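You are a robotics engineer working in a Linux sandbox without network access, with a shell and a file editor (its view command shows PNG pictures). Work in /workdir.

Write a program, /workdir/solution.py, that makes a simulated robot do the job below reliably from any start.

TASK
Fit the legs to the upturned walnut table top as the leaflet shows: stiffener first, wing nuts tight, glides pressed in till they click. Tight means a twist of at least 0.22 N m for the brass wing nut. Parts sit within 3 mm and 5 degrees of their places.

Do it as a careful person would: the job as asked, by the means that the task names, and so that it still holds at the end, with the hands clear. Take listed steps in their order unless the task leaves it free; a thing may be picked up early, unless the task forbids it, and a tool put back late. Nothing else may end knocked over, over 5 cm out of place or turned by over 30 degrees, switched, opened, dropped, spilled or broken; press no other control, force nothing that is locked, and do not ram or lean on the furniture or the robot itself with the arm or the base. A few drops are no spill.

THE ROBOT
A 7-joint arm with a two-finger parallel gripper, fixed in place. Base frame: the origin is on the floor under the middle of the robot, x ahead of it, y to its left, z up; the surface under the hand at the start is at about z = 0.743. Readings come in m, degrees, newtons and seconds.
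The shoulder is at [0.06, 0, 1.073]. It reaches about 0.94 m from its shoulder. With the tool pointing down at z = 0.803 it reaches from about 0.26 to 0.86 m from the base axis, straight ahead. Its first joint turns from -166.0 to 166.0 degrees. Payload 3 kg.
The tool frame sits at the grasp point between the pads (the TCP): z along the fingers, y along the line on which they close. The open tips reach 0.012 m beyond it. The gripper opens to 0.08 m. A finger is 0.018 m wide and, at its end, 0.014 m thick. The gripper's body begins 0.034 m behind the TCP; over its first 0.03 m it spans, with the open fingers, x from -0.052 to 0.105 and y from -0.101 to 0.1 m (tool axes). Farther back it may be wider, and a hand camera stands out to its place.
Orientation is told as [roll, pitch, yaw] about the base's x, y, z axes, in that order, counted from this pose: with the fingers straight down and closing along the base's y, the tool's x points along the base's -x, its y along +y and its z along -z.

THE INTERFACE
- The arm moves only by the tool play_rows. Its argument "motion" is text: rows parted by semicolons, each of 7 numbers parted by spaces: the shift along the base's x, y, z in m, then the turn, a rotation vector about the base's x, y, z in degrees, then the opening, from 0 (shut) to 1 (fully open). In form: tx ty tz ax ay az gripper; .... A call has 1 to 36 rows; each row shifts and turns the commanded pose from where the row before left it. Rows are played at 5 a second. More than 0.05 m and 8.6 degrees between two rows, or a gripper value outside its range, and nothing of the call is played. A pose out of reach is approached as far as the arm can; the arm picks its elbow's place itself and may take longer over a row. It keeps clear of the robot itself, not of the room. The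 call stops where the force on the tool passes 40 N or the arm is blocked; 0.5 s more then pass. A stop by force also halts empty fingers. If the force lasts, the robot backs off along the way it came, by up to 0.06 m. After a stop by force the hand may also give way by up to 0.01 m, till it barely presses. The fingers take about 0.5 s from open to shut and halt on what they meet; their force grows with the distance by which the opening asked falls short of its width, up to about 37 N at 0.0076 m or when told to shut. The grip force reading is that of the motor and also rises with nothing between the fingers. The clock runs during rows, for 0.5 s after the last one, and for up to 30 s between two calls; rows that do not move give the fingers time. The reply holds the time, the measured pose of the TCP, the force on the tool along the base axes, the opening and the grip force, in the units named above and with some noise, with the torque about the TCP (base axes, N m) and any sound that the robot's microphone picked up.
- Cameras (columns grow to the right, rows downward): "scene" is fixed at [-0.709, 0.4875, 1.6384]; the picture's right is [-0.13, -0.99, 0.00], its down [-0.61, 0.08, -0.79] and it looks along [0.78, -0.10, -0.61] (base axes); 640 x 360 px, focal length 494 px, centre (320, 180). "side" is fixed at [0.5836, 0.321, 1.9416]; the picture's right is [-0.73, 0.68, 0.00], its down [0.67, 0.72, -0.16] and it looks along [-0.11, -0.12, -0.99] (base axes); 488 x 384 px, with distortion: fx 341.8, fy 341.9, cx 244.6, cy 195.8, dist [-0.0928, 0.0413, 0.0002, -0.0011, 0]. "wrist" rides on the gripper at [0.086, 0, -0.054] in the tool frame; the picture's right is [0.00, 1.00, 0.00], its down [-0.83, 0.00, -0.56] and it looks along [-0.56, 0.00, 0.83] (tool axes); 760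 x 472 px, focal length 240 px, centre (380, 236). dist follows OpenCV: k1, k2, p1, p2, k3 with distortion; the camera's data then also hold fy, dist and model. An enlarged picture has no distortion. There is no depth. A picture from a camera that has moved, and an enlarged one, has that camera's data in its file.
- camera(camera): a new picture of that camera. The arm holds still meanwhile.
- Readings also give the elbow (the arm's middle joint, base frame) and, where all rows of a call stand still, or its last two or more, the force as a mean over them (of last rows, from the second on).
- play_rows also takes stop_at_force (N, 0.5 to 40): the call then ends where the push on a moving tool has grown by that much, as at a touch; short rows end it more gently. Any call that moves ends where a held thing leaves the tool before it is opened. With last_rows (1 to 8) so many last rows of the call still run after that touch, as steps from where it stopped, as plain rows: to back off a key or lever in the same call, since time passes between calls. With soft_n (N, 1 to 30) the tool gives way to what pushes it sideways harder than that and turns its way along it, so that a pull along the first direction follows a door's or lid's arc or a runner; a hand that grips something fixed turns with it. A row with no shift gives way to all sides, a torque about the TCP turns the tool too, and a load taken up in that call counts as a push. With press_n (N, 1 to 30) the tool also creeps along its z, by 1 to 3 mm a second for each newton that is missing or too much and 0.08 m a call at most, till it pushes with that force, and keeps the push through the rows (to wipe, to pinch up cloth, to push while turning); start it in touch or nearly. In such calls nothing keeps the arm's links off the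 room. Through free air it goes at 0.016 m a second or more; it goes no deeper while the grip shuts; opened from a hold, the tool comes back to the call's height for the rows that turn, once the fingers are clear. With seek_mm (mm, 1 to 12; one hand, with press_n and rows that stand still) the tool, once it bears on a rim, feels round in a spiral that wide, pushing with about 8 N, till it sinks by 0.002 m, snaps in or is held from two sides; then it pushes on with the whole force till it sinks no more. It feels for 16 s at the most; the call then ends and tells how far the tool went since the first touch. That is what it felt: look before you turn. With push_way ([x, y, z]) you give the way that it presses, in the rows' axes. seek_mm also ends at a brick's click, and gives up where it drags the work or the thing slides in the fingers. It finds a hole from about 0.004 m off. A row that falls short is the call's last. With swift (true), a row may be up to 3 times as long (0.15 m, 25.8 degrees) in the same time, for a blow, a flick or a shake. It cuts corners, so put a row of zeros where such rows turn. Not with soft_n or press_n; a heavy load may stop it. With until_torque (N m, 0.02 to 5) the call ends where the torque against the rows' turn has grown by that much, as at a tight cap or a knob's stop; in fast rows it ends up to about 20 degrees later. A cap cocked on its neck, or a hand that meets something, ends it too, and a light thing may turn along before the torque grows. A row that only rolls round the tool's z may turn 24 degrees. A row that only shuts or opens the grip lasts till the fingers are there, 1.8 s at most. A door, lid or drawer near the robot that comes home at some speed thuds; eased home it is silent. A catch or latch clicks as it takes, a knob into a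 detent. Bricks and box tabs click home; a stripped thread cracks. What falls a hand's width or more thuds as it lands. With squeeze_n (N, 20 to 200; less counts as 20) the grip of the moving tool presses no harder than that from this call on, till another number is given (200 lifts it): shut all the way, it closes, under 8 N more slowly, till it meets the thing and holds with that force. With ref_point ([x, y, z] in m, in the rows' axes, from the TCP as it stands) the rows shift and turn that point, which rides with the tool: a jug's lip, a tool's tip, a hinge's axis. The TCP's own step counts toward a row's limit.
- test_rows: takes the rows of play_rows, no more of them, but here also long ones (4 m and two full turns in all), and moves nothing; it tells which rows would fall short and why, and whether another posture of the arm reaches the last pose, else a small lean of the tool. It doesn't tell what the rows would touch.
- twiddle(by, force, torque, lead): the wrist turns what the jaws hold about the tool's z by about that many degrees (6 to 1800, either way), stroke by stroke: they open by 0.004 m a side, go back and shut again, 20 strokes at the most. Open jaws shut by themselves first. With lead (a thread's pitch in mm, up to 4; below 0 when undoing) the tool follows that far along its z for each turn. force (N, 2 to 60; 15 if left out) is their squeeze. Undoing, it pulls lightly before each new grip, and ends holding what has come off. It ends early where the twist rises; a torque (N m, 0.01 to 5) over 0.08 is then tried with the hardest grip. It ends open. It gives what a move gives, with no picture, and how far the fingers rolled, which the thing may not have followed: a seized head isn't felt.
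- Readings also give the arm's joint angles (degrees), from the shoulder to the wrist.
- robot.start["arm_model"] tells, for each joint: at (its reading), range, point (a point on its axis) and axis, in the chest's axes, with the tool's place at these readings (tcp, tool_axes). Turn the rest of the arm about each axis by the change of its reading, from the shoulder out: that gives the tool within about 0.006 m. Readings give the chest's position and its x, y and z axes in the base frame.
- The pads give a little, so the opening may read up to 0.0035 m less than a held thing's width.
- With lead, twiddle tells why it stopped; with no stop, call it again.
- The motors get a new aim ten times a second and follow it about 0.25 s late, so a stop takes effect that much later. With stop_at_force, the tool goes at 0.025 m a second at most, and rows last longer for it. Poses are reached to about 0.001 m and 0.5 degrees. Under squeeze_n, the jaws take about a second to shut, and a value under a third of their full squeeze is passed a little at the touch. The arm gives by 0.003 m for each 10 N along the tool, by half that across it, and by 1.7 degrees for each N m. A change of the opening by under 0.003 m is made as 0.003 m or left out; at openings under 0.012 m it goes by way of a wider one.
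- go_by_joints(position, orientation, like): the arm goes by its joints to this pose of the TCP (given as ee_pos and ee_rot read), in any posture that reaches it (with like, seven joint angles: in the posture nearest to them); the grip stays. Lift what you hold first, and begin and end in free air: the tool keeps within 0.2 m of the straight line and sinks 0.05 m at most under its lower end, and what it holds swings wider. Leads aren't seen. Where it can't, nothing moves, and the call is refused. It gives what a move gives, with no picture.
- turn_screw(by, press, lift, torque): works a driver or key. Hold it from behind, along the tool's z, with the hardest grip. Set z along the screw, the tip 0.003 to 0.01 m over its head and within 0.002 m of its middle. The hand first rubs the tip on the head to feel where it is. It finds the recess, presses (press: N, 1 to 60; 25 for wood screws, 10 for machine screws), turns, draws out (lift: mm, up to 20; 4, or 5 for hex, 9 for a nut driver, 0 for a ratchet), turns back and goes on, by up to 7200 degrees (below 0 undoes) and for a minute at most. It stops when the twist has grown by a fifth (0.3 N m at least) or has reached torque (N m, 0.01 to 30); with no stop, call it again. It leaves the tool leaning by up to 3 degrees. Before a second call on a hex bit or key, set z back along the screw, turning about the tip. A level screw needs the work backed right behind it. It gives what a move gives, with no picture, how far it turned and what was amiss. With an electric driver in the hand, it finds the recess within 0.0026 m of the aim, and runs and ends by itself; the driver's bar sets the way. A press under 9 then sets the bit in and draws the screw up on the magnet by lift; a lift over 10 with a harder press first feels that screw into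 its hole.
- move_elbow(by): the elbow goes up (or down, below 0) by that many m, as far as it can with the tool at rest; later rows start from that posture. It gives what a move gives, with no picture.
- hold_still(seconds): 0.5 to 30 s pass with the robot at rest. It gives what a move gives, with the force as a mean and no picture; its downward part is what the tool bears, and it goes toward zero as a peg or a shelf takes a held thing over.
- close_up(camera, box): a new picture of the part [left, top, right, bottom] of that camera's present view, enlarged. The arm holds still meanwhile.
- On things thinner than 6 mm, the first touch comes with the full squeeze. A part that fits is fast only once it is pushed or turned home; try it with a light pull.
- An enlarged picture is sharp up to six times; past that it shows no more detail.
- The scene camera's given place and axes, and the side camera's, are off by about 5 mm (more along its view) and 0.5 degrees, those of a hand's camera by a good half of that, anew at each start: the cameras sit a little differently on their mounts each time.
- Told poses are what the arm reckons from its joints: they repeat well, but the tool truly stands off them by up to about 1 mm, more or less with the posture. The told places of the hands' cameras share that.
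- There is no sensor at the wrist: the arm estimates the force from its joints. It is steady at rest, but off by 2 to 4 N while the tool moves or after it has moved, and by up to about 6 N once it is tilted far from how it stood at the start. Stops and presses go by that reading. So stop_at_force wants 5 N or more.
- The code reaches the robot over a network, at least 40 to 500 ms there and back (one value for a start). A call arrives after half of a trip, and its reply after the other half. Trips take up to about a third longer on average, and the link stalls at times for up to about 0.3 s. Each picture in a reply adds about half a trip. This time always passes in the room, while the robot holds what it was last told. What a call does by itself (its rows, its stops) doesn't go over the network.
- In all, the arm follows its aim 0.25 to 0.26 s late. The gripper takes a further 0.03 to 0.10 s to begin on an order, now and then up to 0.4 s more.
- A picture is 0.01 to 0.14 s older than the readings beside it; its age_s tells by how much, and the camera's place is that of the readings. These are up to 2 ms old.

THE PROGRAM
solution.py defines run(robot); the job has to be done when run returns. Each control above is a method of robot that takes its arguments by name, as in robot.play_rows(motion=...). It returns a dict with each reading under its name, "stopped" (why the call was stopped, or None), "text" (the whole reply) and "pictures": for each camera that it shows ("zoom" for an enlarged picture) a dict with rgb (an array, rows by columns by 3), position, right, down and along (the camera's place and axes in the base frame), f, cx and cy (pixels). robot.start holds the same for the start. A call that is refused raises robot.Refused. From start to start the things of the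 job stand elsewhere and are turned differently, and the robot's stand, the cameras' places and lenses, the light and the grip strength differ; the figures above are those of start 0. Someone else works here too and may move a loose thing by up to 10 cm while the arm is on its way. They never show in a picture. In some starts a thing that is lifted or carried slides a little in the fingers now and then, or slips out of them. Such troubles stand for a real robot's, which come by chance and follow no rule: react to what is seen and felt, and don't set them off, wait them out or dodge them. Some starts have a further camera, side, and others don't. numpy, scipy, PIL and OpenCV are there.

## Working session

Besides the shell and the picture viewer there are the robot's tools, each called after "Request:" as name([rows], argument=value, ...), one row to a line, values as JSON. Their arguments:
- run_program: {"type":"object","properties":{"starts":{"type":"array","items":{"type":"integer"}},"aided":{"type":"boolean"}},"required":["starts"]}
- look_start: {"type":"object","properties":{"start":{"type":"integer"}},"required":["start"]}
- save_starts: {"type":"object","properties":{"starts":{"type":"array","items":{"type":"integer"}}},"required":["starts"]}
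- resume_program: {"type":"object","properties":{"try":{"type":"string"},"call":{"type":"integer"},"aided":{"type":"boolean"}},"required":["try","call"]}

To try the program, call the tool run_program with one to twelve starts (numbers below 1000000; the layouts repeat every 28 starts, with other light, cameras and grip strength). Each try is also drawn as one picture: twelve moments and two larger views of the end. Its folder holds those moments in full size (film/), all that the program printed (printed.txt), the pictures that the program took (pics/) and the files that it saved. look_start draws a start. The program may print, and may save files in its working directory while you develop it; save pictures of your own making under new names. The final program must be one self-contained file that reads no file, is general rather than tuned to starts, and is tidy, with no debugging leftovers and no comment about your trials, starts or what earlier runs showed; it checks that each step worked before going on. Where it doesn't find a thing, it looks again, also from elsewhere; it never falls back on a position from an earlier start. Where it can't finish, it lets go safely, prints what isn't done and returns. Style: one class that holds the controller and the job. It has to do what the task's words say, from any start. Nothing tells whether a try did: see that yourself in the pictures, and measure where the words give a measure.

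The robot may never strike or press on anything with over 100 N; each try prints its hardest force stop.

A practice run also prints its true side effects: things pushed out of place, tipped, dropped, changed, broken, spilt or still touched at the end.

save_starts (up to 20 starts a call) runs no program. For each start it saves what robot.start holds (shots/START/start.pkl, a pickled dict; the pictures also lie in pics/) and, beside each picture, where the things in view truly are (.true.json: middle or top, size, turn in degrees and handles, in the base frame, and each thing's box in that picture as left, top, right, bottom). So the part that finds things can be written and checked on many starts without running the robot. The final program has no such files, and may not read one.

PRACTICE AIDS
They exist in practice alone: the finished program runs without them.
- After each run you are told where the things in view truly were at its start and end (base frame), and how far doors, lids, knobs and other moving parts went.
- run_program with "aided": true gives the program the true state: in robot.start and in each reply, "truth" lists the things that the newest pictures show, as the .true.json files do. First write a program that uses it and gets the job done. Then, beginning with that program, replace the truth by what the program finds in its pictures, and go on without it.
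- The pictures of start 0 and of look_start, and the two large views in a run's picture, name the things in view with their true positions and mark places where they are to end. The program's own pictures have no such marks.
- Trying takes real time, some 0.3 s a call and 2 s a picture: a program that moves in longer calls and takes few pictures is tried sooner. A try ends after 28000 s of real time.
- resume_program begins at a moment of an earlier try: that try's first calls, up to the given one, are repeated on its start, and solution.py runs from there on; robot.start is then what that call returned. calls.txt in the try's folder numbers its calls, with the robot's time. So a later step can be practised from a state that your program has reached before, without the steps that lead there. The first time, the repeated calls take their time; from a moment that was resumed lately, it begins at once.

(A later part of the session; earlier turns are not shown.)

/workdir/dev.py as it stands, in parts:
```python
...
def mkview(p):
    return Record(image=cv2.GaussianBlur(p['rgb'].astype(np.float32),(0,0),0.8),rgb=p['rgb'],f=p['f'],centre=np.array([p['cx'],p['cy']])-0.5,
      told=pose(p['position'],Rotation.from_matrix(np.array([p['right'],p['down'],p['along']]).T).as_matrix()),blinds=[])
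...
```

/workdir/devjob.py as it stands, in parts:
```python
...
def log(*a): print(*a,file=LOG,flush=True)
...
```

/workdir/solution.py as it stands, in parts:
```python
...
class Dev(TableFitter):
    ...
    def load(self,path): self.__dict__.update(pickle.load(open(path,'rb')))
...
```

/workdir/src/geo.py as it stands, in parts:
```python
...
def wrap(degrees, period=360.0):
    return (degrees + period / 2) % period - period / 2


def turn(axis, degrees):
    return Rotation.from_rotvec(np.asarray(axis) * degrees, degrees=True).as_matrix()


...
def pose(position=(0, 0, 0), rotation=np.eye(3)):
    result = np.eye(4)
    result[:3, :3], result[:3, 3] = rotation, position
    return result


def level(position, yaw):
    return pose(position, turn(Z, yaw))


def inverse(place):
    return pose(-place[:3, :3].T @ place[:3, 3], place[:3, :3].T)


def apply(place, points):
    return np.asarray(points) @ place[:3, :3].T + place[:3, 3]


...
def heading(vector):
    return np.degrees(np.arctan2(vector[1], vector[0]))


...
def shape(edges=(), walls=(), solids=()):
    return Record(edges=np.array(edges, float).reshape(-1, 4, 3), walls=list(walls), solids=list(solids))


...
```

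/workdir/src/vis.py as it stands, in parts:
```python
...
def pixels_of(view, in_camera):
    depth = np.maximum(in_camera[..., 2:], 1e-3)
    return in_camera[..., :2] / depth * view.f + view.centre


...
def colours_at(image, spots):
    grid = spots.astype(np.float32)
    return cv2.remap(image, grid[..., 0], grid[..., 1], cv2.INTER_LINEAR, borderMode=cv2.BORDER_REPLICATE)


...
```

```bash
cd /workdir && cat src/job.py devjob.py dev.py
```

```text
# ---------------------------------------------------------------- the controller and the job

MOUNT = pose((0.0861, 0, -0.0543), turn(Y, -34.216) @ turn(Z, 90))
PLAIN_LENS = Record(f=240.0, centre=np.array([380.0, 236.0]))


class Setback(Exception):
    """A step did not work out and has to be tried again."""


class TableFitter:
    def __init__(self, robot):
        self.robot, self.reading = robot, robot.start
        self.aim, self.opening, self.mount = self.hand, self.width, MOUNT
        self.top, self.things, self.fixtures = None, [], []
        self.cargo, self.held = None, None

    # ------------------------------------------------------------ readings

    @property
    def hand(self):
        attitude = Rotation.from_euler("xyz", self.reading["ee_rot"], degrees=True).as_matrix()
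        return pose(self.reading["ee_pos"], attitude @ FINGERS_DOWN)

    @property
    def width(self):
        return self.reading["gripper_width"]

    @property
    def bench(self):
        return self.top[2, 3] - TOP_HEIGHT

    def chart(self, without=None):
        standing = [thing for thing in self.things if thing is not without and thing is not self.cargo]
        return chart_of([apply(self.top, SKINS["top"]), *self.fixtures,
                         *(apply(thing.place, SKINS[thing.kind]) for thing in standing)], self.bench)

    # ------------------------------------------------------------ moving

    def rows_through(self, way):
        rows, aim = [], self.aim
        for target in way:
            change = change_between(aim, target)
            change = np.r_[change[:3].round(4), change[3:].round(1)]
            aim = nudged(aim, change)
            rows.append(" ".join(f"{value:.4f}" for value in (*change, min(1.0, self.opening / OPEN))))
        return "; ".join(rows), aim

    def play(self, way, **options):
        """Take the hand through these poses; tells why it was stopped, if it was."""
        for first in range(0, len(way), 36):
            motion, self.aim = self.rows_through(way[first:first + 36])
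            self.reading = self.robot.play_rows(motion=motion, **options)
            if self.reading["stopped"]:
                self.aim = self.hand
                return self.reading["stopped"]
        return None

    def move(self, target, step=0.02, angle=8.0, **options):
        return self.play(way_between(self.aim, target, step, angle) + [target], **options)

    def rise(self, height, step=0.01):
        return self.move(shifted(self.aim, height * Z), step)

    def grip(self, opening, **options):
        self.opening = opening
        return self.play([self.aim] * 2, **options)

    def resync(self):
        """In free air, take a lasting gap between the commanded and the measured pose into account."""
        gap = change_between(self.aim, self.hand)
        gap[:3] *= np.linalg.norm(gap[:3]) > 0.0005
        gap[3:] *= np.linalg.norm(gap[3:]) > 0.55
        self.aim = nudged(self.aim, gap)
        return gap.any()

    def settle(self, target):
        """Come down on a pose in free air, more exactly than a plain move does."""
        for _ in range(4):
            self.play(way_between(self.aim, shifted(target, 0.004 * Z), 0.01) + [target] * 3)
            if not self.resync():
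                break

    def travel(self, target):
        """Go up, across over everything on the bench, and down to the target."""
        chart = self.chart()
        skin = finger_skin(max(self.width, self.opening))
        if self.cargo:
            skin = np.vstack([skin, apply(self.held, SKINS[self.cargo.kind][::5])])
        height = max(hand[2, 3] + max(0.0, body_depth(chart, hand, TRAVEL[1]) + 0.006,
                                      depth_in(chart[TRAVEL[0]], apply(hand, skin)) + 0.014)
                     for hand in [self.aim, *way_between(self.aim, target, 0.012, 4.0)])
        up, over = (shifted(hand, (height - hand[2, 3]) * Z) for hand in (self.aim, target))
        way = (way_between(self.aim, up, 0.025) + [up] + way_between(up, over, 0.035) + [over] * 2
               + way_between(over, target, 0.02) + [target] * 2)
        stopped = self.play(way)
        if stopped:
            raise Setback(stopped)
        self.resync()

    def in_reach(self, target):
        motion, _ = self.rows_through(way_between(self.aim, target, 0.1, 25.0))
        return "fall short" not in self.robot.test_rows(motion=motion)["text"]

    # ------------------------------------------------------------ looking

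    def look(self, points=None):
        """A picture from the wrist camera, enlarged round these points if there are any."""
        if points is None:
            picture = self.robot.camera(camera="wrist")["pictures"]["wrist"]
        else:
            size = 2 * PLAIN_LENS.centre
            spots = np.clip(pixels_of(PLAIN_LENS, apply(inverse(self.hand @ self.mount), points)), 0, size)
            half = np.clip((np.ptp(spots, axis=0) / size).max() * 0.6 + 0.015, 1 / 12, 0.5) * size
            middle = np.clip((spots.min(axis=0) + spots.max(axis=0)) / 2, half, size - half)
            box = np.r_[middle - half, middle + half].round().astype(int).tolist()
            picture = self.robot.close_up(camera="wrist", box=box)["pictures"]["zoom"]
        blinds = [solid_of(apply(inverse(self.mount), corners)) for corners in finger_solids(self.width)]
        return Record(rgb=picture["rgb"], image=cv2.GaussianBlur(picture["rgb"].astype(np.float32), (0, 0), 0.8),
                      f=picture["f"], centre=np.array([picture["cx"], picture["cy"]]) - 0.5,
                      hand=self.hand, blinds=blinds)

    def views_of(self, kind, place):
        points = SHAPES[kind].edges[:, 0]
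        groups = [points]
        if kind in ("stiffener", "frame"):
            along = points[:, 0 if kind == "stiffener" else 1]
            groups += [points[(side * along > 0.1) & (points[:, 2] < 0.04)] for side in (-1, 1)]
        return [self.look(apply(place, group)) for group in groups]

    def fit(self, kind, place, slack, axes=np.eye(3), views=None, reaches=(30, 20, 12, 8, 5, 3, 2)):
        """Fit a part's shape to new pictures; the slack of its pose is counted along the given axes."""
        def moved(change):
            return nudged(place, (change.reshape(2, 3) @ axes.T).ravel())

        def staged(change, view):
            return SHAPES[kind], inverse(view.hand @ self.mount) @ moved(change)

        change, support = fit_edges(views or self.views_of(kind, place), staged, slack, reaches)
        return moved(change), support

    def check_cargo(self):
        """Measure how the held part sits between the fingers."""
        slack = (0.002, 0.0003, 0.002, 1.5, 3, 1.5)
        place, support = self.fit(self.cargo.kind, self.hand @ self.held, slack, self.hand[:3, :3])
        self.held = inverse(self.hand) @ place
        return support

    # ------------------------------------------------------------ handling

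    def best_seat(self, chart, held, seats):
        costs = [strain_of(chart, seat @ inverse(held)) for seat in seats]
        return min(costs), seats[int(np.argmin(costs))]

    def best_grip(self, thing, seats):
        """The least awkward grip with which the thing can be taken and brought to one of the seats."""
        chart, others = self.chart(), self.chart(without=thing)
        grips = grips_on(thing, chart, others)
        for grip in grips:
            grip.cost += abs(stance_of(grip.hand)[6] - stance_of(self.aim)[6]) / 300
        best = None
        for grip in sorted(grips, key=lambda grip: grip.cost):
            if best and grip.cost > best.cost:
                break
            grip.cost += self.best_seat(others, inverse(grip.hand) @ thing.place, seats)[0]
            if grip.cost < (best.cost if best else np.inf):
                best = grip
        return best

    def take(self, thing, seats):
        for _ in range(3):
            grip = self.best_grip(thing, seats)
            hover = shifted(grip.hand, 0.04 * Z)
            gap = change_between(self.aim, hover)
            if np.linalg.norm(gap[:3]) < 0.01 and np.linalg.norm(gap[3:]) < 12:
                break
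            self.opening = max(grip.opening, 0.05)
            self.travel(hover)
            thing.place, support = self.fit(thing.kind, thing.place, (0.003, 0.003, 0.0003, 0, 0, 3))
        self.opening = grip.opening
        self.settle(shifted(grip.hand, 0.03 * Z))
        self.play(way_between(self.aim, shifted(grip.hand, 0.006 * Z), 0.008) + way_between(
            shifted(grip.hand, 0.006 * Z), grip.hand, 0.002) + [grip.hand])
        self.grip(0.0)
        self.cargo, self.held = thing, inverse(self.hand) @ thing.place
        self.rise(0.03, 0.008)
        self.check_cargo()

    def bring(self, seats, height):
        """Hold the part this high over the best of the seats; tells which one that is."""
        seat = self.best_seat(self.chart(), self.held, seats)[1]
        self.travel(shifted(seat, height * Z) @ inverse(self.held))
        self.check_cargo()
        self.settle(shifted(seat, height * Z) @ inverse(self.held))
        return seat

    def release(self, gap=0.012):
        self.cargo.place = self.hand @ self.held
        self.cargo = None
        self.grip(self.width + gap)


import pickle,time,os,json
np.set_printoptions(precision=2,suppress=True,linewidth=200)
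LOG=open('log.txt','w')
def log(*a): print(*a,file=LOG,flush=True)
MM=np.array([1e3,1e3,1e3,1,1,1])
KINDS={'steel stiffener':'stiffener','steel leg frame':'frame','wide washer':'washer','brass wing nut':'nut','white glide':'glide'}
class Counted:
    def __init__(s,robot): s.r=robot; s.n=0; s.start=robot.start; s.Refused=robot.Refused
    def __getattr__(s,k):
        def f(**a):
            s.n+=1; return getattr(s.r,k)(**a)
        return f
class Dev(TableFitter):
    verbose=False
    def __init__(self,robot): super().__init__(Counted(robot))
    def say(self,tag=''):
        r=self.reading
        extra={k:v for k,v in r.items() if k not in('stopped','text','clock','ee_pos','ee_rot','force','torque','gripper_width','finger_force','joint angles','elbow','chest position','chest axes','truth','pictures','arm_model','mean force','stops so far') and 'joints allow' not in k}
        log(self.robot.n,tag,'pos',np.array(r['ee_pos'])*1e3,'lag',change_between(self.aim,self.hand)*MM,'F',np.array(r.get('mean force',r['force'])),'T',np.array(r['torque']),'w',r['gripper_width'],'ff',r['finger_force'],(r['stopped'] or '')[:110],extra or '')
    def play(self,way,**k):
        s=super().play(way,**k)
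        if s or self.verbose: self.say('STOP' if s else '')
        return s
    def show(self,v,items,tag):
        im=np.ascontiguousarray((255*(v.rgb/255.)**0.7).astype(np.uint8))
        for kind,place in items:
            place=inverse(v.hand@self.mount)@place; model=SHAPES[kind]
            s,n=drawn(model,place,v); m=in_sight(model,place,v)
            for p,q in zip(s[m],n[m]):
                t=q[::-1]*(1,-1)*2; cv2.line(im,tuple(((p-t)*16).astype(int)),tuple(((p+t)*16).astype(int)),(0,255,0),1,cv2.LINE_AA,4)
        cv2.putText(im,'%d %s'%(self.robot.n,tag),(5,20),0,0.7,(255,255,0),2)
        os.makedirs('dbg',exist_ok=True); cv2.imwrite('dbg/%04d_%s.jpg'%(self.robot.n,tag),im[...,::-1])
    def fit(self,kind,place,slack,axes=np.eye(3),views=None,**k):
        views=views or self.views_of(kind,place)
        new,sup=super().fit(kind,place,slack,axes,views,**k)
        log(self.robot.n,'fit',kind,'held' if self.cargo else '',(change_between(place,new).reshape(2,3)@axes).ravel()*MM,'sup %.2f'%sup)
        for i,v in enumerate(views): self.show(v,[(kind,new)],kind+str(i))
        return new,sup
    def calibrate0(self,top):
        views=[]
        for sx,seq in ((-1,(-60,30,120)),(1,(120,30,-60))):
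            P=apply(top,(sx*0.145,0,0))
            for k,yaw in enumerate(seq):
                self.move(hand_at(P+Z*(0.15 if k!=1 else 0.12),heading(P)+yaw),0.04); self.play([self.aim])
                views.append(self.look(P+corners_of((-.05,-.05,0),(.05,.05,0.02))))
                if k==1: views.append(self.look())
        m=SHAPES['top']
        ch,sup=fit_edges(views,lambda c,v:(m,inverse(v.hand@MOUNT@nudged(np.eye(4),c[6:]))@nudged(top,c[:6])),[.003,.003,.002,.1,.1,1,.003,.003,.003,.4,.4,.4],(30,30,20,20,12,8,8,5,3,2,2))
        self.mount=MOUNT@nudged(np.eye(4),ch[6:]); self.top=nudged(top,ch[:6]); log('calib',ch[:6]*MM,ch[6:]*MM,sup)
    def from_truth(self,s):
        W=pickle.load(open('/tmp/W.pkl','rb'))[s]
        t=[t for t in W if 'table top' in t['name']][0]
        self.calibrate0(level((*t['centre'][:2],0.770),t['yaw']))
        for t in W:
            if t['name'] in KINDS: self.things.append(Record(kind=KINDS[t['name']],place=level((*t['centre'][:2],round(t['foot_top_z'][0],3)-0.74+self.bench),t['yaw'])))
        c=np.mean([t.place[:3,3] for t in self.things if t.kind=='washer'],0)
        self.fixtures=[apply(pose(c-self.top[:3,:3]@(0.028,0,0.026),self.top[:3,:3]),SKINS['holder'])]
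        self.fixtures.append(apply(self.top,skin_of([np.array([[x,y+d,z] for x in(-.25,.25) for d in (0,.005) for y,z in((.18,-.03),(.28,.24))])],0.003)))
    def save(self,name):
        pickle.dump({k:v for k,v in self.__dict__.items() if k not in('robot','reading')},open(name+'.pkl','wb')); log('SAVED',name,self.robot.n)
    def load(self,path): self.__dict__.update(pickle.load(open(path,'rb')))
    def of(self,kind): return [t for t in self.things if t.kind==kind]
import pickle,time,os,glob,json
for _f in ('head','geo','parts','vis','plan','find'):
    if os.path.exists(f'/workdir/src/{_f}.py'): exec(open(f'/workdir/src/{_f}.py').read())
np.set_printoptions(precision=3,suppress=True,linewidth=160)
def mkview(p):
    return Record(image=cv2.GaussianBlur(p['rgb'].astype(np.float32),(0,0),0.8),rgb=p['rgb'],f=p['f'],centre=np.array([p['cx'],p['cy']])-0.5,
      told=pose(p['position'],Rotation.from_matrix(np.array([p['right'],p['down'],p['along']]).T).as_matrix()),blinds=[])
def overlay(view,model,place,im=None,col=(0,255,0)):
    if im is None: im=np.ascontiguousarray((255*(view.rgb/255.)**0.7).astype(np.uint8))
    s,n=drawn(model,place,view); v=in_sight(model,place,view)
    for p,q in zip(s[v],n[v]):
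        t=q[::-1]*(1,-1)*2
        cv2.line(im,tuple(((p-t)*16).astype(int)),tuple(((p+t)*16).astype(int)),col,1,cv2.LINE_AA,4)
    return im
def sheet(ims,cols,w=None,out='/tmp/a.png'):
    if w: ims=[cv2.resize(i,(w,int(i.shape[0]*w/i.shape[1])),interpolation=cv2.INTER_AREA) for i in ims]
    ims=list(ims)
    while len(ims)%cols: ims.append(ims[0]*0)
    cv2.imwrite(out,np.vstack([np.hstack(ims[k:k+cols]) for k in range(0,len(ims),cols)])[...,::-1])
```

```bash
cd /workdir && cat /tmp/lay.py; ls /tmp/*.py /tmp/*.pkl; ls shots shots/0 shots/0/pics runs; cat solution.py | tail -80; python3 - <<'E'
import json
d=json.load(open('/workdir/shots/0/pics/'+sorted([f for f in __import__('os').listdir('/workdir/shots/0/pics') if 'true' in f])[0]))
print(json.dumps(d)[:3000])
E
```

```text
import json,glob,pickle,numpy as np
W={}
for s in range(14):
    T={}
    for d in (s,s+28):
      if d!=s: continue
      for f in glob.glob(f'shots/{d}/pics/*.true.json'):
        for t in json.load(open(f))['things']: T[(t['name'],tuple(t['centre']))]=t
    W[s]=list(T.values())
    out=[]
    for t in sorted(T.values(),key=lambda t:t['name']):
        c=np.array(t['centre'][:2])-(0.06,0); r=np.hypot(*c); az=np.degrees(np.arctan2(c[1],c[0]))
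        if 'stiff' in t['name']: out.append('BAR r%.3f rel%.0f'%(r,(t['yaw']-az+90)%180-90))
        elif 'frame' in t['name']: out.append('F%.2f'%r)
        elif 'top' in t['name']: out.append('TOP%.2f'%r)
        elif 'washer' in t['name']: 
            if r>0.76: out.append('w%.2f'%r)
        elif r>0.76 or t['tilt']: out.append('%s%.3f(%s)'%(t['name'].split()[-1],r,(t['tilt'] if 'glide' in t['name'] else '%.0f'%((t['yaw']-az+90)%180-90))))
    print(s,len(T),' '.join(out))
pickle.dump(W,open('/tmp/W.pkl','wb'))
/tmp/W.pkl
/tmp/core.py
/tmp/d.py
/tmp/e1.py
/tmp/e2.py
/tmp/e3.py
/tmp/e4.py
/tmp/e5.py
/tmp/e6.py
/tmp/e7.py
/tmp/e8.py
/tmp/exp.py
/tmp/expbase.py
/tmp/l.py
/tmp/lay.py
/tmp/m1.py
/tmp/m2.py
/tmp/m3.py
/tmp/m4.py
/tmp/m5.py
/tmp/m6.py
runs:
002_start0
004_start0
005_start2
006_start11
006_start2
006_start5
006_start9
007_start9
008_start2
009_start2
010_start2
011_start2
012_start2
013_start2
014_start2
015_start2
016_start2
017_start2

shots:
0
1
10
11
12
13
2
28
29
3
30
31
32
33
34
35
36
37
38
39
4
40
41
5
6
7
8
9

shots/0:
pics
start.pkl

shots/0/pics:
000_scene.json
000_scene.png
000_scene.true.json
000_side.json
000_side.png
000_side.true.json
000_wrist.json
000_wrist.png
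000_wrist.true.json
        extra={k:v for k,v in r.items() if k not in('stopped','text','clock','ee_pos','ee_rot','force','torque','gripper_width','finger_force','joint angles','elbow','chest position','chest axes','truth','pictures','arm_model','mean force','stops so far') and 'joints allow' not in k}
        log(self.robot.n,tag,'pos',np.array(r['ee_pos'])*1e3,'lag',change_between(self.aim,self.hand)*MM,'F',np.array(r.get('mean force',r['force'])),'T',np.array(r['torque']),'w',r['gripper_width'],'ff',r['finger_force'],(r['stopped'] or '')[:110],extra or '')
    def play(self,way,**k):
        s=super().play(way,**k)
        if s or self.verbose: self.say('STOP' if s else '')
        return s
    def show(self,v,items,tag):
        im=np.ascontiguousarray((255*(v.rgb/255.)**0.7).astype(np.uint8))
        for kind,place in items:
            place=inverse(v.hand@self.mount)@place; model=SHAPES[kind]
            s,n=drawn(model,place,v); m=in_sight(model,place,v)
            for p,q in zip(s[m],n[m]):
                t=q[::-1]*(1,-1)*2; cv2.line(im,tuple(((p-t)*16).astype(int)),tuple(((p+t)*16).astype(int)),(0,255,0),1,cv2.LINE_AA,4)
        cv2.putText(im,'%d %s'%(self.robot.n,tag),(5,20),0,0.7,(255,255,0),2)
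        os.makedirs('dbg',exist_ok=True); cv2.imwrite('dbg/%04d_%s.jpg'%(self.robot.n,tag),im[...,::-1])
    def fit(self,kind,place,slack,axes=np.eye(3),views=None,**k):
        views=views or self.views_of(kind,place)
        new,sup=super().fit(kind,place,slack,axes,views,**k)
        log(self.robot.n,'fit',kind,'held' if self.cargo else '',(change_between(place,new).reshape(2,3)@axes).ravel()*MM,'sup %.2f'%sup)
        for i,v in enumerate(views): self.show(v,[(kind,new)],kind+str(i))
        return new,sup
    def calibrate0(self,top):
        views=[]
        for sx,seq in ((-1,(-60,30,120)),(1,(120,30,-60))):
            P=apply(top,(sx*0.145,0,0))
            for k,yaw in enumerate(seq):
                self.move(hand_at(P+Z*(0.15 if k!=1 else 0.12),heading(P)+yaw),0.04); self.play([self.aim])
                views.append(self.look(P+corners_of((-.05,-.05,0),(.05,.05,0.02))))
                if k==1: views.append(self.look())
        m=SHAPES['top']
        ch,sup=fit_edges(views,lambda c,v:(m,inverse(v.hand@MOUNT@nudged(np.eye(4),c[6:]))@nudged(top,c[:6])),[.003,.003,.002,.1,.1,1,.003,.003,.003,.4,.4,.4],(30,30,20,20,12,8,8,5,3,2,2))
        self.mount=MOUNT@nudged(np.eye(4),ch[6:]); self.top=nudged(top,ch[:6]); log('calib',ch[:6]*MM,ch[6:]*MM,sup)
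    def from_truth(self,s):
        W=pickle.load(open('/tmp/W.pkl','rb'))[s]
        t=[t for t in W if 'table top' in t['name']][0]
        self.calibrate0(level((*t['centre'][:2],0.770),t['yaw']))
        for t in W:
            if t['name'] in KINDS: self.things.append(Record(kind=KINDS[t['name']],place=level((*t['centre'][:2],round(t['foot_top_z'][0],3)-0.74+self.bench),t['yaw'])))
        c=np.mean([t.place[:3,3] for t in self.things if t.kind=='washer'],0)
        self.fixtures=[apply(pose(c-self.top[:3,:3]@(0.028,0,0.026),self.top[:3,:3]),SKINS['holder'])]
        self.fixtures.append(apply(self.top,skin_of([np.array([[x,y+d,z] for x in(-.25,.25) for d in (0,.005) for y,z in((.18,-.03),(.28,.24))])],0.003)))
    def save(self,name):
        pickle.dump({k:v for k,v in self.__dict__.items() if k not in('robot','reading')},open(name+'.pkl','wb')); log('SAVED',name,self.robot.n)
    def load(self,path): self.__dict__.update(pickle.load(open(path,'rb')))
    def of(self,kind): return [t for t in self.things if t.kind==kind]
def run(robot):
    c=Dev(robot); c.load('/workdir/runs/014_start2/s8.pkl'); c.robot.n=667; c.aim=c.hand; c.opening=0.052
    stud=apply(c.top,STUDS[1]); psi,z=13.1,stud[2]+0.0064
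    def at(y): return pose((stud[0],stud[1],z+0.004+TIP),turn(Z,y)@turn(Y,-10)@FINGERS_DOWN)
    def tq(n=3):
        v=[]
        for k in range(n): c.play([c.aim]); v.append(c.reading['torque'][2])
        return np.array(v)
    def see():
        nonlocal psi
        p,sup=TableFitter.fit(c,'nut',level((stud[0],stud[1],z),psi),(0.0005,0.0005,0.001,0.5,0.5,12)); psi=heading(p[:3,0]); return 'psi %.1f sup %.2f'%(psi,sup)
    for y0 in (-30,-40,-48):
        c.grip(0.052); y=y0; c.move(at(y),0.005); log('open',tq()); c.grip(0.0); log('shut',y0,tq(),c.width,see())
    c.grip(0.052); y=-25; c.move(at(y),0.005); c.grip(0.0)
    while y>-65:
        y-=5; s=c.play([at(y)]*2); t=tq(2); psi-=3; r=see()
        log(c.robot.n,'yaw %.1f'%stance_of(c.hand)[6],'cmd',y,'T %.2f'%t.mean(),'w',c.width,r,'F',c.reading['force'],[k for k in c.reading if 'sound' in k or 'hear' in k])
    c.grip(0.052); log('released',see()); c.move(at(0)); 
    c.cargo=None
    g=sorted(c.of('glide'),key=lambda t:np.linalg.norm(t.place[:2,3]))
    for k,(x,y) in enumerate(((-0.145,-LEG_SPAN),(-0.145,LEG_SPAN))):
        fr=min(c.of('frame'),key=lambda t:np.linalg.norm(t.place[:3,3]-apply(c.top,(x,0,0))))
        hole_=min([apply(fr.place,(0,s*LEG_SPAN,LEG_HEIGHT)) for s in(-1,1)],key=lambda p:np.linalg.norm(p-apply(c.top,(x,y,0))))
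        seats=[level(hole_,a) for a in range(0,360,15)]
        c.take(g[k+1],seats); c.say('held')
        seat=c.bring(seats,0.004); c.save('g%d'%k)
        for j in range(20 if k==0 else 8):
            c.play([shifted(c.aim,-Z*0.001)]*3); c.say('%.1f'%(1000*change_between(seat,c.hand@c.held)[2]))
        c.release(); c.rise(0.01)
        g[k+1].place,_=c.fit('glide',g[k+1].place,(0.001,0.001,0.003,3,3,0)); log('glide z',change_between(seat,g[k+1].place)*MM)
    c.rise(0.02); c.grip(0.0); c.move(shifted(pose(hole_,c.aim[:3,:3]),Z*(0.021+TIP)),0.005)
    for j in range(20):
        c.play([shifted(c.aim,-Z*0.001)]*3); c.say('%.1f'%(1000*(c.hand[2,3]-TIP-0.021-hole_[2])))
        if c.reading['force'][2]>30: break
    c.rise(0.03); c.grip(0.05); p,_=c.fit('glide',level(hole_-Z*0.01,0),(0.001,0.001,0.003,3,3,0))
{"time_s": 0.0, "things": [{"name": "steel stiffener", "centre": [0.922, 0.018, 0.747], "size": [0.3, 0.014, 0.014], "yaw": -153.0, "tilt": 0, "foot_top_z": [0.74, 0.754], "box": [359, 82, 414, 116]}, {"name": "steel leg frame", "centre": [0.222, 0.44, 0.8], "size": [0.048, 0.274, 0.12], "yaw": -45.0, "tilt": 0, "foot_top_z": [0.74, 0.86], "box": [245, 180, 337, 266]}, {"name": "steel leg frame", "centre": [0.651, 0.084, 0.8], "size": [0.048, 0.274, 0.12], "yaw": -48.0, "tilt": 0, "foot_top_z": [0.74, 0.86], "box": [350, 93, 428, 156]}, {"name": "wide washer", "centre": [0.1, 0.477, 0.767], "size": [0.024, 0.024, 0.002], "yaw": -46.0, "tilt": 0, "foot_top_z": [0.766, 0.768], "box": [273, 264, 284, 272]}, {"name": "wide washer", "centre": [0.143, 0.519, 0.767], "size": [0.024, 0.024, 0.002], "yaw": -46.0, "tilt": 0, "foot_top_z": [0.766, 0.768], "box": [255, 253, 265, 261]}, {"name": "wide washer", "centre": [0.186, 0.561, 0.767], "size": [0.024, 0.024, 0.002], "yaw":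 -46.0, "tilt": 0, "foot_top_z": [0.766, 0.768], "box": [237, 242, 247, 250]}, {"name": "wide washer", "centre": [0.228, 0.603, 0.767], "size": [0.024, 0.024, 0.002], "yaw": -46.0, "tilt": 0, "foot_top_z": [0.766, 0.768], "box": [220, 232, 230, 239]}, {"name": "brass wing nut", "centre": [0.688, 0.02, 0.75], "size": [0.039, 0.016, 0.021], "yaw": 21.0, "tilt": 0, "foot_top_z": [0.74, 0.761], "box": [398, 125, 405, 133]}, {"name": "white glide", "centre": [0.339, 0.652, 0.75], "size": [0.026, 0.026, 0.021], "yaw": -149.0, "tilt": 0, "foot_top_z": [0.74, 0.761], "box": [203, 208, 213, 217]}, {"name": "brass wing nut", "centre": [0.799, 0.119, 0.75], "size": [0.039, 0.016, 0.021], "yaw": -50.0, "tilt": 0, "foot_top_z": [0.74, 0.761], "box": [362, 111, 370, 119]}, {"name": "white glide", "centre": [0.056, 0.399, 0.75], "size": [0.026, 0.026, 0.021], "yaw": 61.0, "tilt": 0, "foot_top_z": [0.74, 0.761], "box": [308, 277, 320, 288]}, {"name": "brass wing nut", "centre": [0.661, -0.154, 0.75], "size": [0.039, 0.016, 0.021], "yaw": 149.0, "tilt": 0, "foot_top_z": [0.74, 0.761]}, {"name": "white glide", "centre": [-0.012, 0.537, 0.75], "size": [0.026, 0.026, 0.021], "yaw": 122.0, "tilt": 0, "foot_top_z": [0.74, 0.761], "box": [249, 307, 261, 320]}, {"name": "brass wing nut", "centre": [0.75, 0.04, 0.75], "size": [0.039, 0.016, 0.021], "yaw": -175.0, "tilt": 0, "foot_top_z": [0.74, 0.761]}, {"name": "white glide", "centre": [0.194, 0.702, 0.753], "size": [0.026, 0.026, 0.021], "yaw": -1.0, "tilt": 90, "foot_top_z": [0.738, 0.767], "box": [179, 248, 189, 259]}, {"name": "walnut table top", "centre": [0.438, 0.269, 0.766], "size": [0.4, 0.29, 0.047], "yaw": -45.0, "tilt": 0, "foot_top_z": [0.743, 0.79], "box": [259, 130, 419, 240]}]}
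```

View /workdir/start0/pics/000_wrist.png

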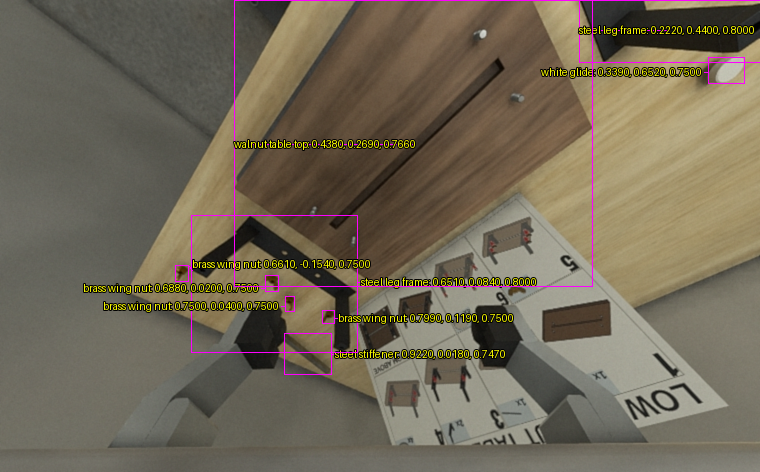

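View /workdir/start0/pics/000_scene.png

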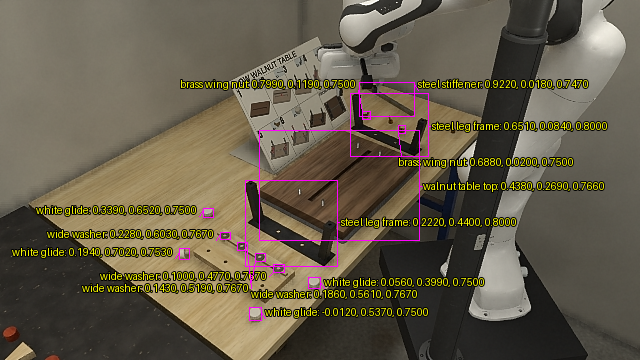

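```bash
cd /workdir && cat > /tmp/t1.py <<'E'
exec(open('/workdir/dev.py').read())
for s in list(range(14))+list(range(28,42)):
    st=pickle.load(open(f'shots/{s}/start.pkl','rb'))
    T={}
    for f in glob.glob(f'shots/{s}/pics/*.true.json'):
        for t in json.load(open(f))['things']: T[(t['name'],tuple(t['centre']))]=t
    top=[t for t in T.values() if 'table top' in t['name']][0]
    print(s,list(st['pictures']),st['ee_pos'],st['ee_rot'],st['chest position'],top['centre'],top['yaw'],top['foot_top_z'],'wrist f',st['pictures']['wrist']['f'],st['pictures']['wrist']['rgb'].shape, st['pictures']['wrist'].get('dist'), st['pictures']['scene']['f'],st['pictures']['scene'].get('dist'))
print(st.keys()); print({k:v for k,v in st['pictures']['scene'].items() if k!='rgb'}); print(st['text'][:1500])
E
python3 /tmp/t1.py
```

```text
0 ['scene', 'wrist', 'side'] [0.4232, 0.2374, 1.0481] [0.0, 0.0, -0.1] [-0.0, 0.0001, 1.0731] [0.438, 0.269, 0.766] -45.0 [0.743, 0.79] wrist f 239.7 (472, 760, 3) None 494.5 None
1 ['scene', 'wrist', 'side'] [0.4803, 0.2171, 1.0335] [0.0, -0.1, 0.0] [-0.0, -0.0001, 1.0729] [0.403, 0.445, 0.766] -45.0 [0.743, 0.79] wrist f 239.7 (472, 760, 3) None 494.5 None
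2 ['scene', 'wrist', 'side'] [0.395, -0.1365, 1.0175] [0.0, 0.0, 0.0] [-0.0, -0.0001, 1.0729] [0.5, -0.02, 0.766] -90.0 [0.743, 0.79] wrist f 239.7 (472, 760, 3) None 383.0 NoneTraceback (most recent call last):
  File "/tmp/t1.py", line 7, in <module>
    top=[t for t in T.values() if 'table top' in t['name']][0]
        ~~~~~~~~~~~~~~~~~~~~~~~~~~~~~~~~~~~~~~~~~~~~~~~~~~~^^^
IndexError: list index out of range
```

```bash
cd /workdir && cat > /tmp/t1.py <<'E'
exec(open('/workdir/dev.py').read())
for s in list(range(14))+list(range(28,42)):
    st=pickle.load(open(f'shots/{s}/start.pkl','rb'))
    T={}
    for f in glob.glob(f'shots/{s}/pics/*.true.json'):
        for t in json.load(open(f))['things']: T[(t['name'],tuple(t['centre']))]=t
    top=[t for t in T.values() if 'top' in t['name']]
    print(s,len(st['pictures']),st['ee_pos'],st['chest position'],[(t['name'],t['centre'],t['yaw'],t['foot_top_z']) for t in top],len(T),st['pictures']['wrist']['f'], st['pictures']['wrist'].get('dist'), st['pictures']['scene']['f'],st['pictures']['scene'].get('dist'))
print(st.keys()); print({k:v for k,v in st['pictures']['scene'].items() if k!='rgb'})
E
python3 /tmp/t1.py
```

```text
0 3 [0.4232, 0.2374, 1.0481] [-0.0, 0.0001, 1.0731] [('walnut table top', [0.438, 0.269, 0.766], -45.0, [0.743, 0.79])] 16 239.7 None 494.5 None
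1 3 [0.4803, 0.2171, 1.0335] [-0.0, -0.0001, 1.0729] [('walnut table top', [0.403, 0.445, 0.766], -45.0, [0.743, 0.79])] 16 239.7 None 494.5 None
2 3 [0.395, -0.1365, 1.0175] [-0.0, -0.0001, 1.0729] [('walnut table top', [0.5, -0.02, 0.766], -90.0, [0.743, 0.79])] 16 239.7 None 383.0 None
3 3 [0.0896, 0.458, 1.0515] [0.0001, 0.0002, 1.0728] [] 16 239.7 None 450.9 None
4 3 [0.1523, 0.5222, 1.0702] [-0.0, -0.0, 1.073] [] 16 239.7 None 322.0 None
5 3 [0.4391, 0.2053, 1.0662] [-0.0001, -0.0001, 1.0729] [('walnut table top', [0.474, 0.304, 0.766], -45.0, [0.743, 0.79])] 16 239.7 None 464.9 None
6 3 [0.1536, 0.4292, 1.0587] [0.0001, -0.0001, 1.0731] [] 16 239.7 None 331.4 None
7 3 [-0.0715, 0.4042, 1.045] [-0.0001, 0.0001, 1.073] [] 16 239.7 None 494.5 None
8 3 [0.5189, 0.0885, 1.0193] [0.0, 0.0002, 1.0729] [('walnut table top', [0.474, 0.375, 0.766], -45.0, [0.743, 0.79])] 16 239.7 None 460.8 None
9 3 [0.3823, -0.1479, 1.0161] [0.0001, 0.0001, 1.073] [('walnut table top', [0.6, 0.03, 0.766], -90.0, [0.743, 0.79])] 16 239.7 None 326.5 None
10 3 [0.2636, 0.4284, 0.9874] [-0.0001, 0.0001, 1.073] [('walnut table top', [0.332, 0.375, 0.766], -45.0, [0.743, 0.79])] 16 239.7 None 379.1 None
11 3 [0.4353, 0.2587, 1.0151] [-0.0, -0.0, 1.073] [('walnut table top', [0.439, 0.481, 0.766], -45.0, [0.743, 0.79])] 16 239.7 None 342.0 None
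12 3 [0.4849, -0.1266, 1.0504] [-0.0001, 0.0001, 1.0729] [('walnut table top', [0.5, 0.08, 0.766], -90.0, [0.743, 0.79])] 16 239.7 None 343.7 None
13 3 [0.2765, 0.3989, 0.9921] [0.0001, 0.0001, 1.0731] [('walnut table top', [0.368, 0.339, 0.766], -45.0, [0.743, 0.79])] 16 239.7 None 467.9 None
28 3 [0.5555, -0.0022, 1.0656] [0.0002, -0.0001, 1.073] [('walnut table top', [0.438, 0.269, 0.766], -45.0, [0.743, 0.79])] 16 239.7 None 323.5 None
29 3 [-0.0497, 0.4231, 1.0587] [-0.0, 0.0001, 1.073] [] 16 239.7 None 352.3 None
30 3 [0.4201, -0.2433, 1.01] [0.0002, -0.0, 1.0731] [('walnut table top', [0.5, -0.02, 0.766], -90.0, [0.743, 0.79])] 15 239.7 None 486.0 None
31 3 [0.4305, 0.2245, 1.0371] [-0.0, 0.0001, 1.0731] [('walnut table top', [0.403, 0.304, 0.766], -45.0, [0.743, 0.79])] 16 239.7 None 401.1 None
32 3 [0.1211, 0.5423, 1.0532] [-0.0001, 0.0, 1.0729] [] 16 239.7 None 441.6 None
33 3 [0.3952, 0.1125, 1.0782] [0.0001, -0.0, 1.0729] [('walnut table top', [0.474, 0.304, 0.766], -45.0, [0.743, 0.79])] 16 239.7 None 325.1 None
34 3 [0.1468, 0.4329, 1.0559] [-0.0001, -0.0001, 1.0729] [] 16 239.7 None 492.7 None
35 3 [0.3133, 0.4639, 1.0966] [-0.0001, -0.0001, 1.0728] [('walnut table top', [0.368, 0.41, 0.766], -45.0, [0.743, 0.79])] 16 239.7 None 382.1 None
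36 3 [0.3594, 0.4291, 1.0843] [-0.0001, -0.0002, 1.0731] [('walnut table top', [0.474, 0.375, 0.766], -45.0, [0.743, 0.79])] 16 239.7 None 393.4 None
37 3 [0.3449, 0.441, 1.0531] [0.0, -0.0001, 1.0729] [] 16 239.7 None 434.3 None
38 3 [0.007, 0.492, 1.0435] [0.0001, 0.0, 1.0729] [] 16 239.7 None 476.7 None
39 3 [0.3664, 0.3187, 1.0471] [0.0002, 0.0001, 1.073] [('walnut table top', [0.438, 0.481, 0.766], -45.0, [0.743, 0.79])] 16 239.7 None 448.0 None
40 3 [0.38, -0.1972, 1.0402] [0.0001, 0.0, 1.0731] [('walnut table top', [0.5, 0.08, 0.766], -90.0, [0.743, 0.79])] 16 239.7 None 494.5 None
41 3 [0.0036, 0.4374, 1.0362] [0.0001, -0.0001, 1.073] [] 16 239.7 None 460.2 None
dict_keys(['stopped', 'text', 'clock', 'ee_pos', 'ee_rot', 'force', 'torque', 'gripper_width', 'finger_force', 'joint angles', 'elbow', 'chest position', 'chest axes', 'pictures', 'arm_model'])
{'position': array([-0.532,  0.562,  1.923]), 'right': array([-0.196, -0.981,  0.   ]), 'down': array([-0.779,  0.156, -0.607]), 'along': array([ 0.596, -0.119, -0.794]), 'f': 460.2, 'cx': 320.0, 'cy': 180.0, 'age_s': 0.038}
```

```bash
cd /workdir && python3 - <<'E'
import pickle
W=pickle.load(open('/tmp/W.pkl','rb'))
for s in (3,4,6,7):
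    print(s,[(t['name'],t['centre'],t['yaw'],t['size']) for t in W[s] if t['name'] not in ('steel stiffener','steel leg frame','wide washer','brass wing nut','white glide')])
E
python3 /tmp/lay.py
```

```text
3 [('fittings holder', [0.132, 0.561, 0.753], -45.0, [0.104, 0.24, 0.026])]
4 [('fittings holder', [0.241, 0.679, 0.753], -45.0, [0.104, 0.24, 0.026])]
6 [('fittings holder', [0.17, 0.683, 0.753], -45.0, [0.104, 0.24, 0.026])]
7 [('fittings holder', [0.116, 0.685, 0.753], -45.0, [0.104, 0.24, 0.026])]
0 16 F0.47 F0.60 BAR r0.862 rel26 TOP0.46 glide0.715(90)
1 16 nut0.772(-61) F0.65 F0.57 BAR r0.616 rel26 TOP0.56 glide0.838(180) glide0.777(0) glide0.803(0)
2 16 F0.50 F0.49 BAR r0.640 rel44 TOP0.44 glide0.761(0)
3 16 nut0.794(26) F0.51 F0.55 BAR r0.579 rel41 glide0.787(0)
4 16 nut0.802(64) nut0.847(86) F0.70 F0.65 BAR r0.781 rel36 glide0.884(0) w0.77
5 16 nut0.832(-69) F0.62 F0.63 BAR r0.529 rel-41 TOP0.51 glide0.785(180)
6 16 nut0.801(51) F0.60 F0.61 BAR r0.374 rel-81 glide0.782(0) glide0.782(0) glide0.831(0)
7 16 F0.62 F0.55 BAR r0.731 rel-68 glide0.854(0)
8 16 nut0.874(90) F0.66 F0.62 BAR r0.817 rel33 TOP0.56 glide0.791(0) glide0.773(0) glide0.796(0)
9 16 nut0.793(78) F0.61 F0.65 BAR r0.595 rel29 TOP0.54 glide0.871(0) w0.77
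10 16 F0.56 F0.62 BAR r0.509 rel30 TOP0.46 glide0.816(0) glide0.815(0)
11 16 nut0.786(-5) F0.71 F0.58 BAR r0.673 rel25 TOP0.61 glide0.870(0) glide0.787(0) w0.77 w0.82
12 16 F0.53 F0.48 BAR r0.723 rel18 TOP0.45 glide0.846(0)
13 16 nut0.790(-83) F0.56 F0.70 BAR r0.599 rel33 TOP0.46 glide0.820(0)
```

```bash
cd /workdir && cat > src/find.py <<'E'
# ---------------------------------------------------------------- finding things in pictures

def floor_plan(view, plane, half, cell):
    """What a view shows of a plane (given as a pose), as seen from straight above, and where it shows it."""
    x, y = np.meshgrid(*(np.arange(-reach, reach + cell / 2, cell) for reach in half))
    in_camera = apply(inverse(view.camera) @ plane, np.stack([x, y, 0 * x], axis=-1))
    spots = pixels_of(view, in_camera)
    shown = (in_camera[..., 2] > 0.02) & np.all((spots > 0) & (spots < 2 * view.middle), axis=-1)
    return colours_at(view.image, spots), shown & (colours_at(view.free, spots) > 0)


def contrast_peaks(values, shown, inner, outer, cell, yaws):
    """For each cell, the most by which a rectangle there stands out from the band round it, and its yaw."""
    reach = np.arange(-int(np.hypot(*outer) / cell) - 1, int(np.hypot(*outer) / cell) + 2) * cell
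    offsets = np.stack(np.meshgrid(reach, reach), axis=-1)
    layers = np.dstack([values * shown, shown]).astype(np.float32)
    scores = []
    for yaw in yaws:
        local = np.abs(offsets @ turn(Z, yaw)[:2, :2])
        inside = np.all(local <= inner, axis=-1)
        sums = [cv2.filter2D(layers, -1, (mask / mask.sum()).astype(np.float32), borderType=cv2.BORDER_CONSTANT)
                for mask in (inside, np.all(local <= outer, axis=-1) & ~inside)]
        within, around = (total[..., 0] / np.maximum(total[..., 1], 0.02) for total in sums)
        scores.append((within - around) * np.sqrt(np.clip(np.minimum(sums[0][..., 1], sums[1][..., 1]), 0, 1)))
    return np.array(scores)


def best_places(scores, plane, half, cell, yaws, count, apart):
    """The poses of the highest scores, no two of them close together."""
    best, places = scores.max(axis=0), []
    for _ in range(count):
        row, column = np.unravel_index(best.argmax(), best.shape)
        place = level((column * cell - half[0], row * cell - half[1], 0), yaws[scores[:, row, column].argmax()])
        places.append((plane @ place, best[row, column]))
        cv2.circle(best, (int(column), int(row)), int(apart / cell), -1.0, -1)
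    return places


def top_guesses(views, height):
    """Likely poses of the walnut top: a rectangle that is redder than its surroundings, with a dark groove."""
    plane, half, cell, yaws = pose((0.2, 0, height)), (0.9, 0.9), 0.008, np.arange(0, 180, 3)
    scores = 0
    for view in views:
        colours, shown = floor_plan(view, plane, half, cell)
        logs = np.log(colours + 12)
        red = logs[..., 0] - logs[..., 1]
        red = np.clip(red - np.median(red[shown]), -0.05, 0.25)
        scores = scores + contrast_peaks(red, shown, (0.2, 0.145), (0.24, 0.185), cell, yaws)
    return best_places(scores, plane, half, cell, yaws, 3, 0.1)
E
python3 - <<'E'
import re
s=open('/workdir/dev.py').read()
s=s.replace("      told=pose(","      middle=np.array(p['rgb'].shape[1::-1])/2-0.5,free=np.ones(p['rgb'].shape[:2],np.float32),camera=pose(p['position'],Rotation.from_matrix(np.array([p['right'],p['down'],p['along']]).T).as_matrix()),told=pose(")
open('/workdir/dev.py','w').write(s)
E
cat > /tmp/t2.py <<'E'
exec(open('/workdir/dev.py').read())
TOP={}
for s in list(range(14))+list(range(28,42)):
    for f in glob.glob(f'shots/{s}/pics/*.true.json'):
        for t in json.load(open(f))['things']:
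            if 'table top' in t['name']: TOP[s%28]=t
for s in list(range(14))+list(range(28,42)):
    st=pickle.load(open(f'shots/{s}/start.pkl','rb'))
    out=[]
    for names in (('scene',),('wrist',),('scene','wrist')):
        t0=time.time()
        g=top_guesses([mkview(st['pictures'][n]) for n in names],0.771)
        p=g[0][0]; t=TOP.get(s%28)
        out.append('%s %.2f/%.2f'%(((p[:2,3]-t['centre'][:2])*1e3).round(),g[0][1],g[1][1])+' %.0f'%wrap(heading(p[:3,0])-t['yaw'],180) if t else '%s %.0f %.2f'%(p[:2,3],heading(p[:3,0]),g[0][1]))
    print(s,' | '.join(out),'%.1fs'%(time.time()-t0))
E
python3 /tmp/t2.py
```

```text
0 [-18.  15.] 0.11/0.10 3 | [ 14. -17.] 0.09/0.07 0 | [-2. -1.] 0.19/0.16 0 1.2s
1 [-15.   7.] 0.10/0.08 0 | [ 33. -25.] 0.08/0.06 0 | [ 1. -1.] 0.16/0.13 0 1.3s
2 [8. 8.] 0.10/0.09 0 | [-0.  8.] 0.11/0.08 0 | [-0.  8.] 0.21/0.15 0 1.2s
3 [97. 92.] 0.08/0.06 12 | [-47.  44.] 0.10/0.08 -90 | [57. 44.] 0.14/0.13 9 1.3s
4 [0.5  0.42] 135 0.11 | [0.508 0.42 ] 135 0.10 | [0.508 0.42 ] 135 0.21 1.2s
5 [-22.   4.] 0.09/0.08 0 | [ 74. -68.] 0.09/0.08 -90 | [-6.  4.] 0.17/0.15 0 1.2s
6 [0.436 0.404] 132 0.10 | [0.436 0.404] 135 0.12 | [0.436 0.412] 135 0.22 1.2s
7 [20. 34.] 0.10/0.08 12 | [-4. -6.] 0.12/0.09 3 | [ 4. 10.] 0.21/0.15 0 1.2s
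8 [-22. -11.] 0.11/0.08 0 | [ 26. -19.] 0.09/0.07 0 | [ -6. -11.] 0.17/0.14 3 1.2s
9 [ -4. -18.] 0.10/0.08 0 | [-12. -10.] 0.11/0.08 0 | [-12. -10.] 0.20/0.15 0 1.2s
10 [ 8. 13.] 0.09/0.08 -3 | [0. 5.] 0.10/0.08 0 | [0. 5.] 0.19/0.16 0 1.2s
11 [-2. 11.] 0.09/0.09 0 | [ 14. -21.] 0.09/0.06 3 | [ 6. -5.] 0.18/0.15 3 1.2s
12 [-0.  4.] 0.11/0.08 0 | [8. 4.] 0.09/0.06 0 | [-0.  4.] 0.20/0.13 0 1.2s
13 [-20.   9.] 0.11/0.08 0 | [-4.  1.] 0.11/0.09 0 | [-12.   9.] 0.21/0.16 0 1.2s
28 [-10.  -1.] 0.11/0.09 3 | [ 46. -41.] 0.09/0.07 -3 | [-2. -1.] 0.19/0.17 3 1.2s
29 [-15.   7.] 0.10/0.08 0 | [-15.  -1.] 0.12/0.09 0 | [-15.   7.] 0.21/0.17 0 1.2s
30 [-8. -8.] 0.10/0.08 0 | [-0.  8.] 0.09/0.06 0 | [-0. -0.] 0.19/0.13 0 1.2s
31 [-23.  12.] 0.11/0.08 0 | [ 9. -4.] 0.08/0.06 0 | [-7.  4.] 0.17/0.13 0 1.2s
32 [0.532 0.484] 120 0.10 | [0.492 0.46 ] 150 0.10 | [0.532 0.484] 120 0.18 1.1s
33 [-14.  12.] 0.10/0.08 0 | [ 2. 12.] 0.09/0.08 0 | [-14.  12.] 0.18/0.15 0 1.0s
34 [0.724 0.076] 45 0.07 | [0.436 0.404] 135 0.12 | [0.348 0.484] 45 0.14 1.0s
35 [-4. 10.] 0.10/0.09 0 | [ 76. -70.] 0.09/0.09 -90 | [-4. 10.] 0.18/0.17 0 1.0s
36 [-6. -3.] 0.10/0.08 0 | [ 2. -3.] 0.11/0.07 0 | [ 2. -3.] 0.20/0.14 0 1.1s
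37 [-20.  22.] 0.09/0.08 0 | [-12.   6.] 0.12/0.07 0 | [-12.   6.] 0.20/0.15 0 1.2s
38 [  96. -131.] 0.06/0.05 -90 | [-48.  45.] 0.11/0.09 -90 | [48. 53.] 0.12/0.11 0 1.2s
39 [-34.  75.] 0.08/0.07 75 | [-2.  3.] 0.10/0.09 0 | [6. 3.] 0.16/0.15 3 1.2s
40 [ 8. 12.] 0.09/0.07 0 | [-0. -4.] 0.11/0.08 0 | [-0.  4.] 0.19/0.15 0 1.2s
41 [ 220. -319.] 0.06/0.05 3 | [ 4. 17.] 0.11/0.10 9 | [-84.  65.] 0.12/0.11 -90 1.2s
```

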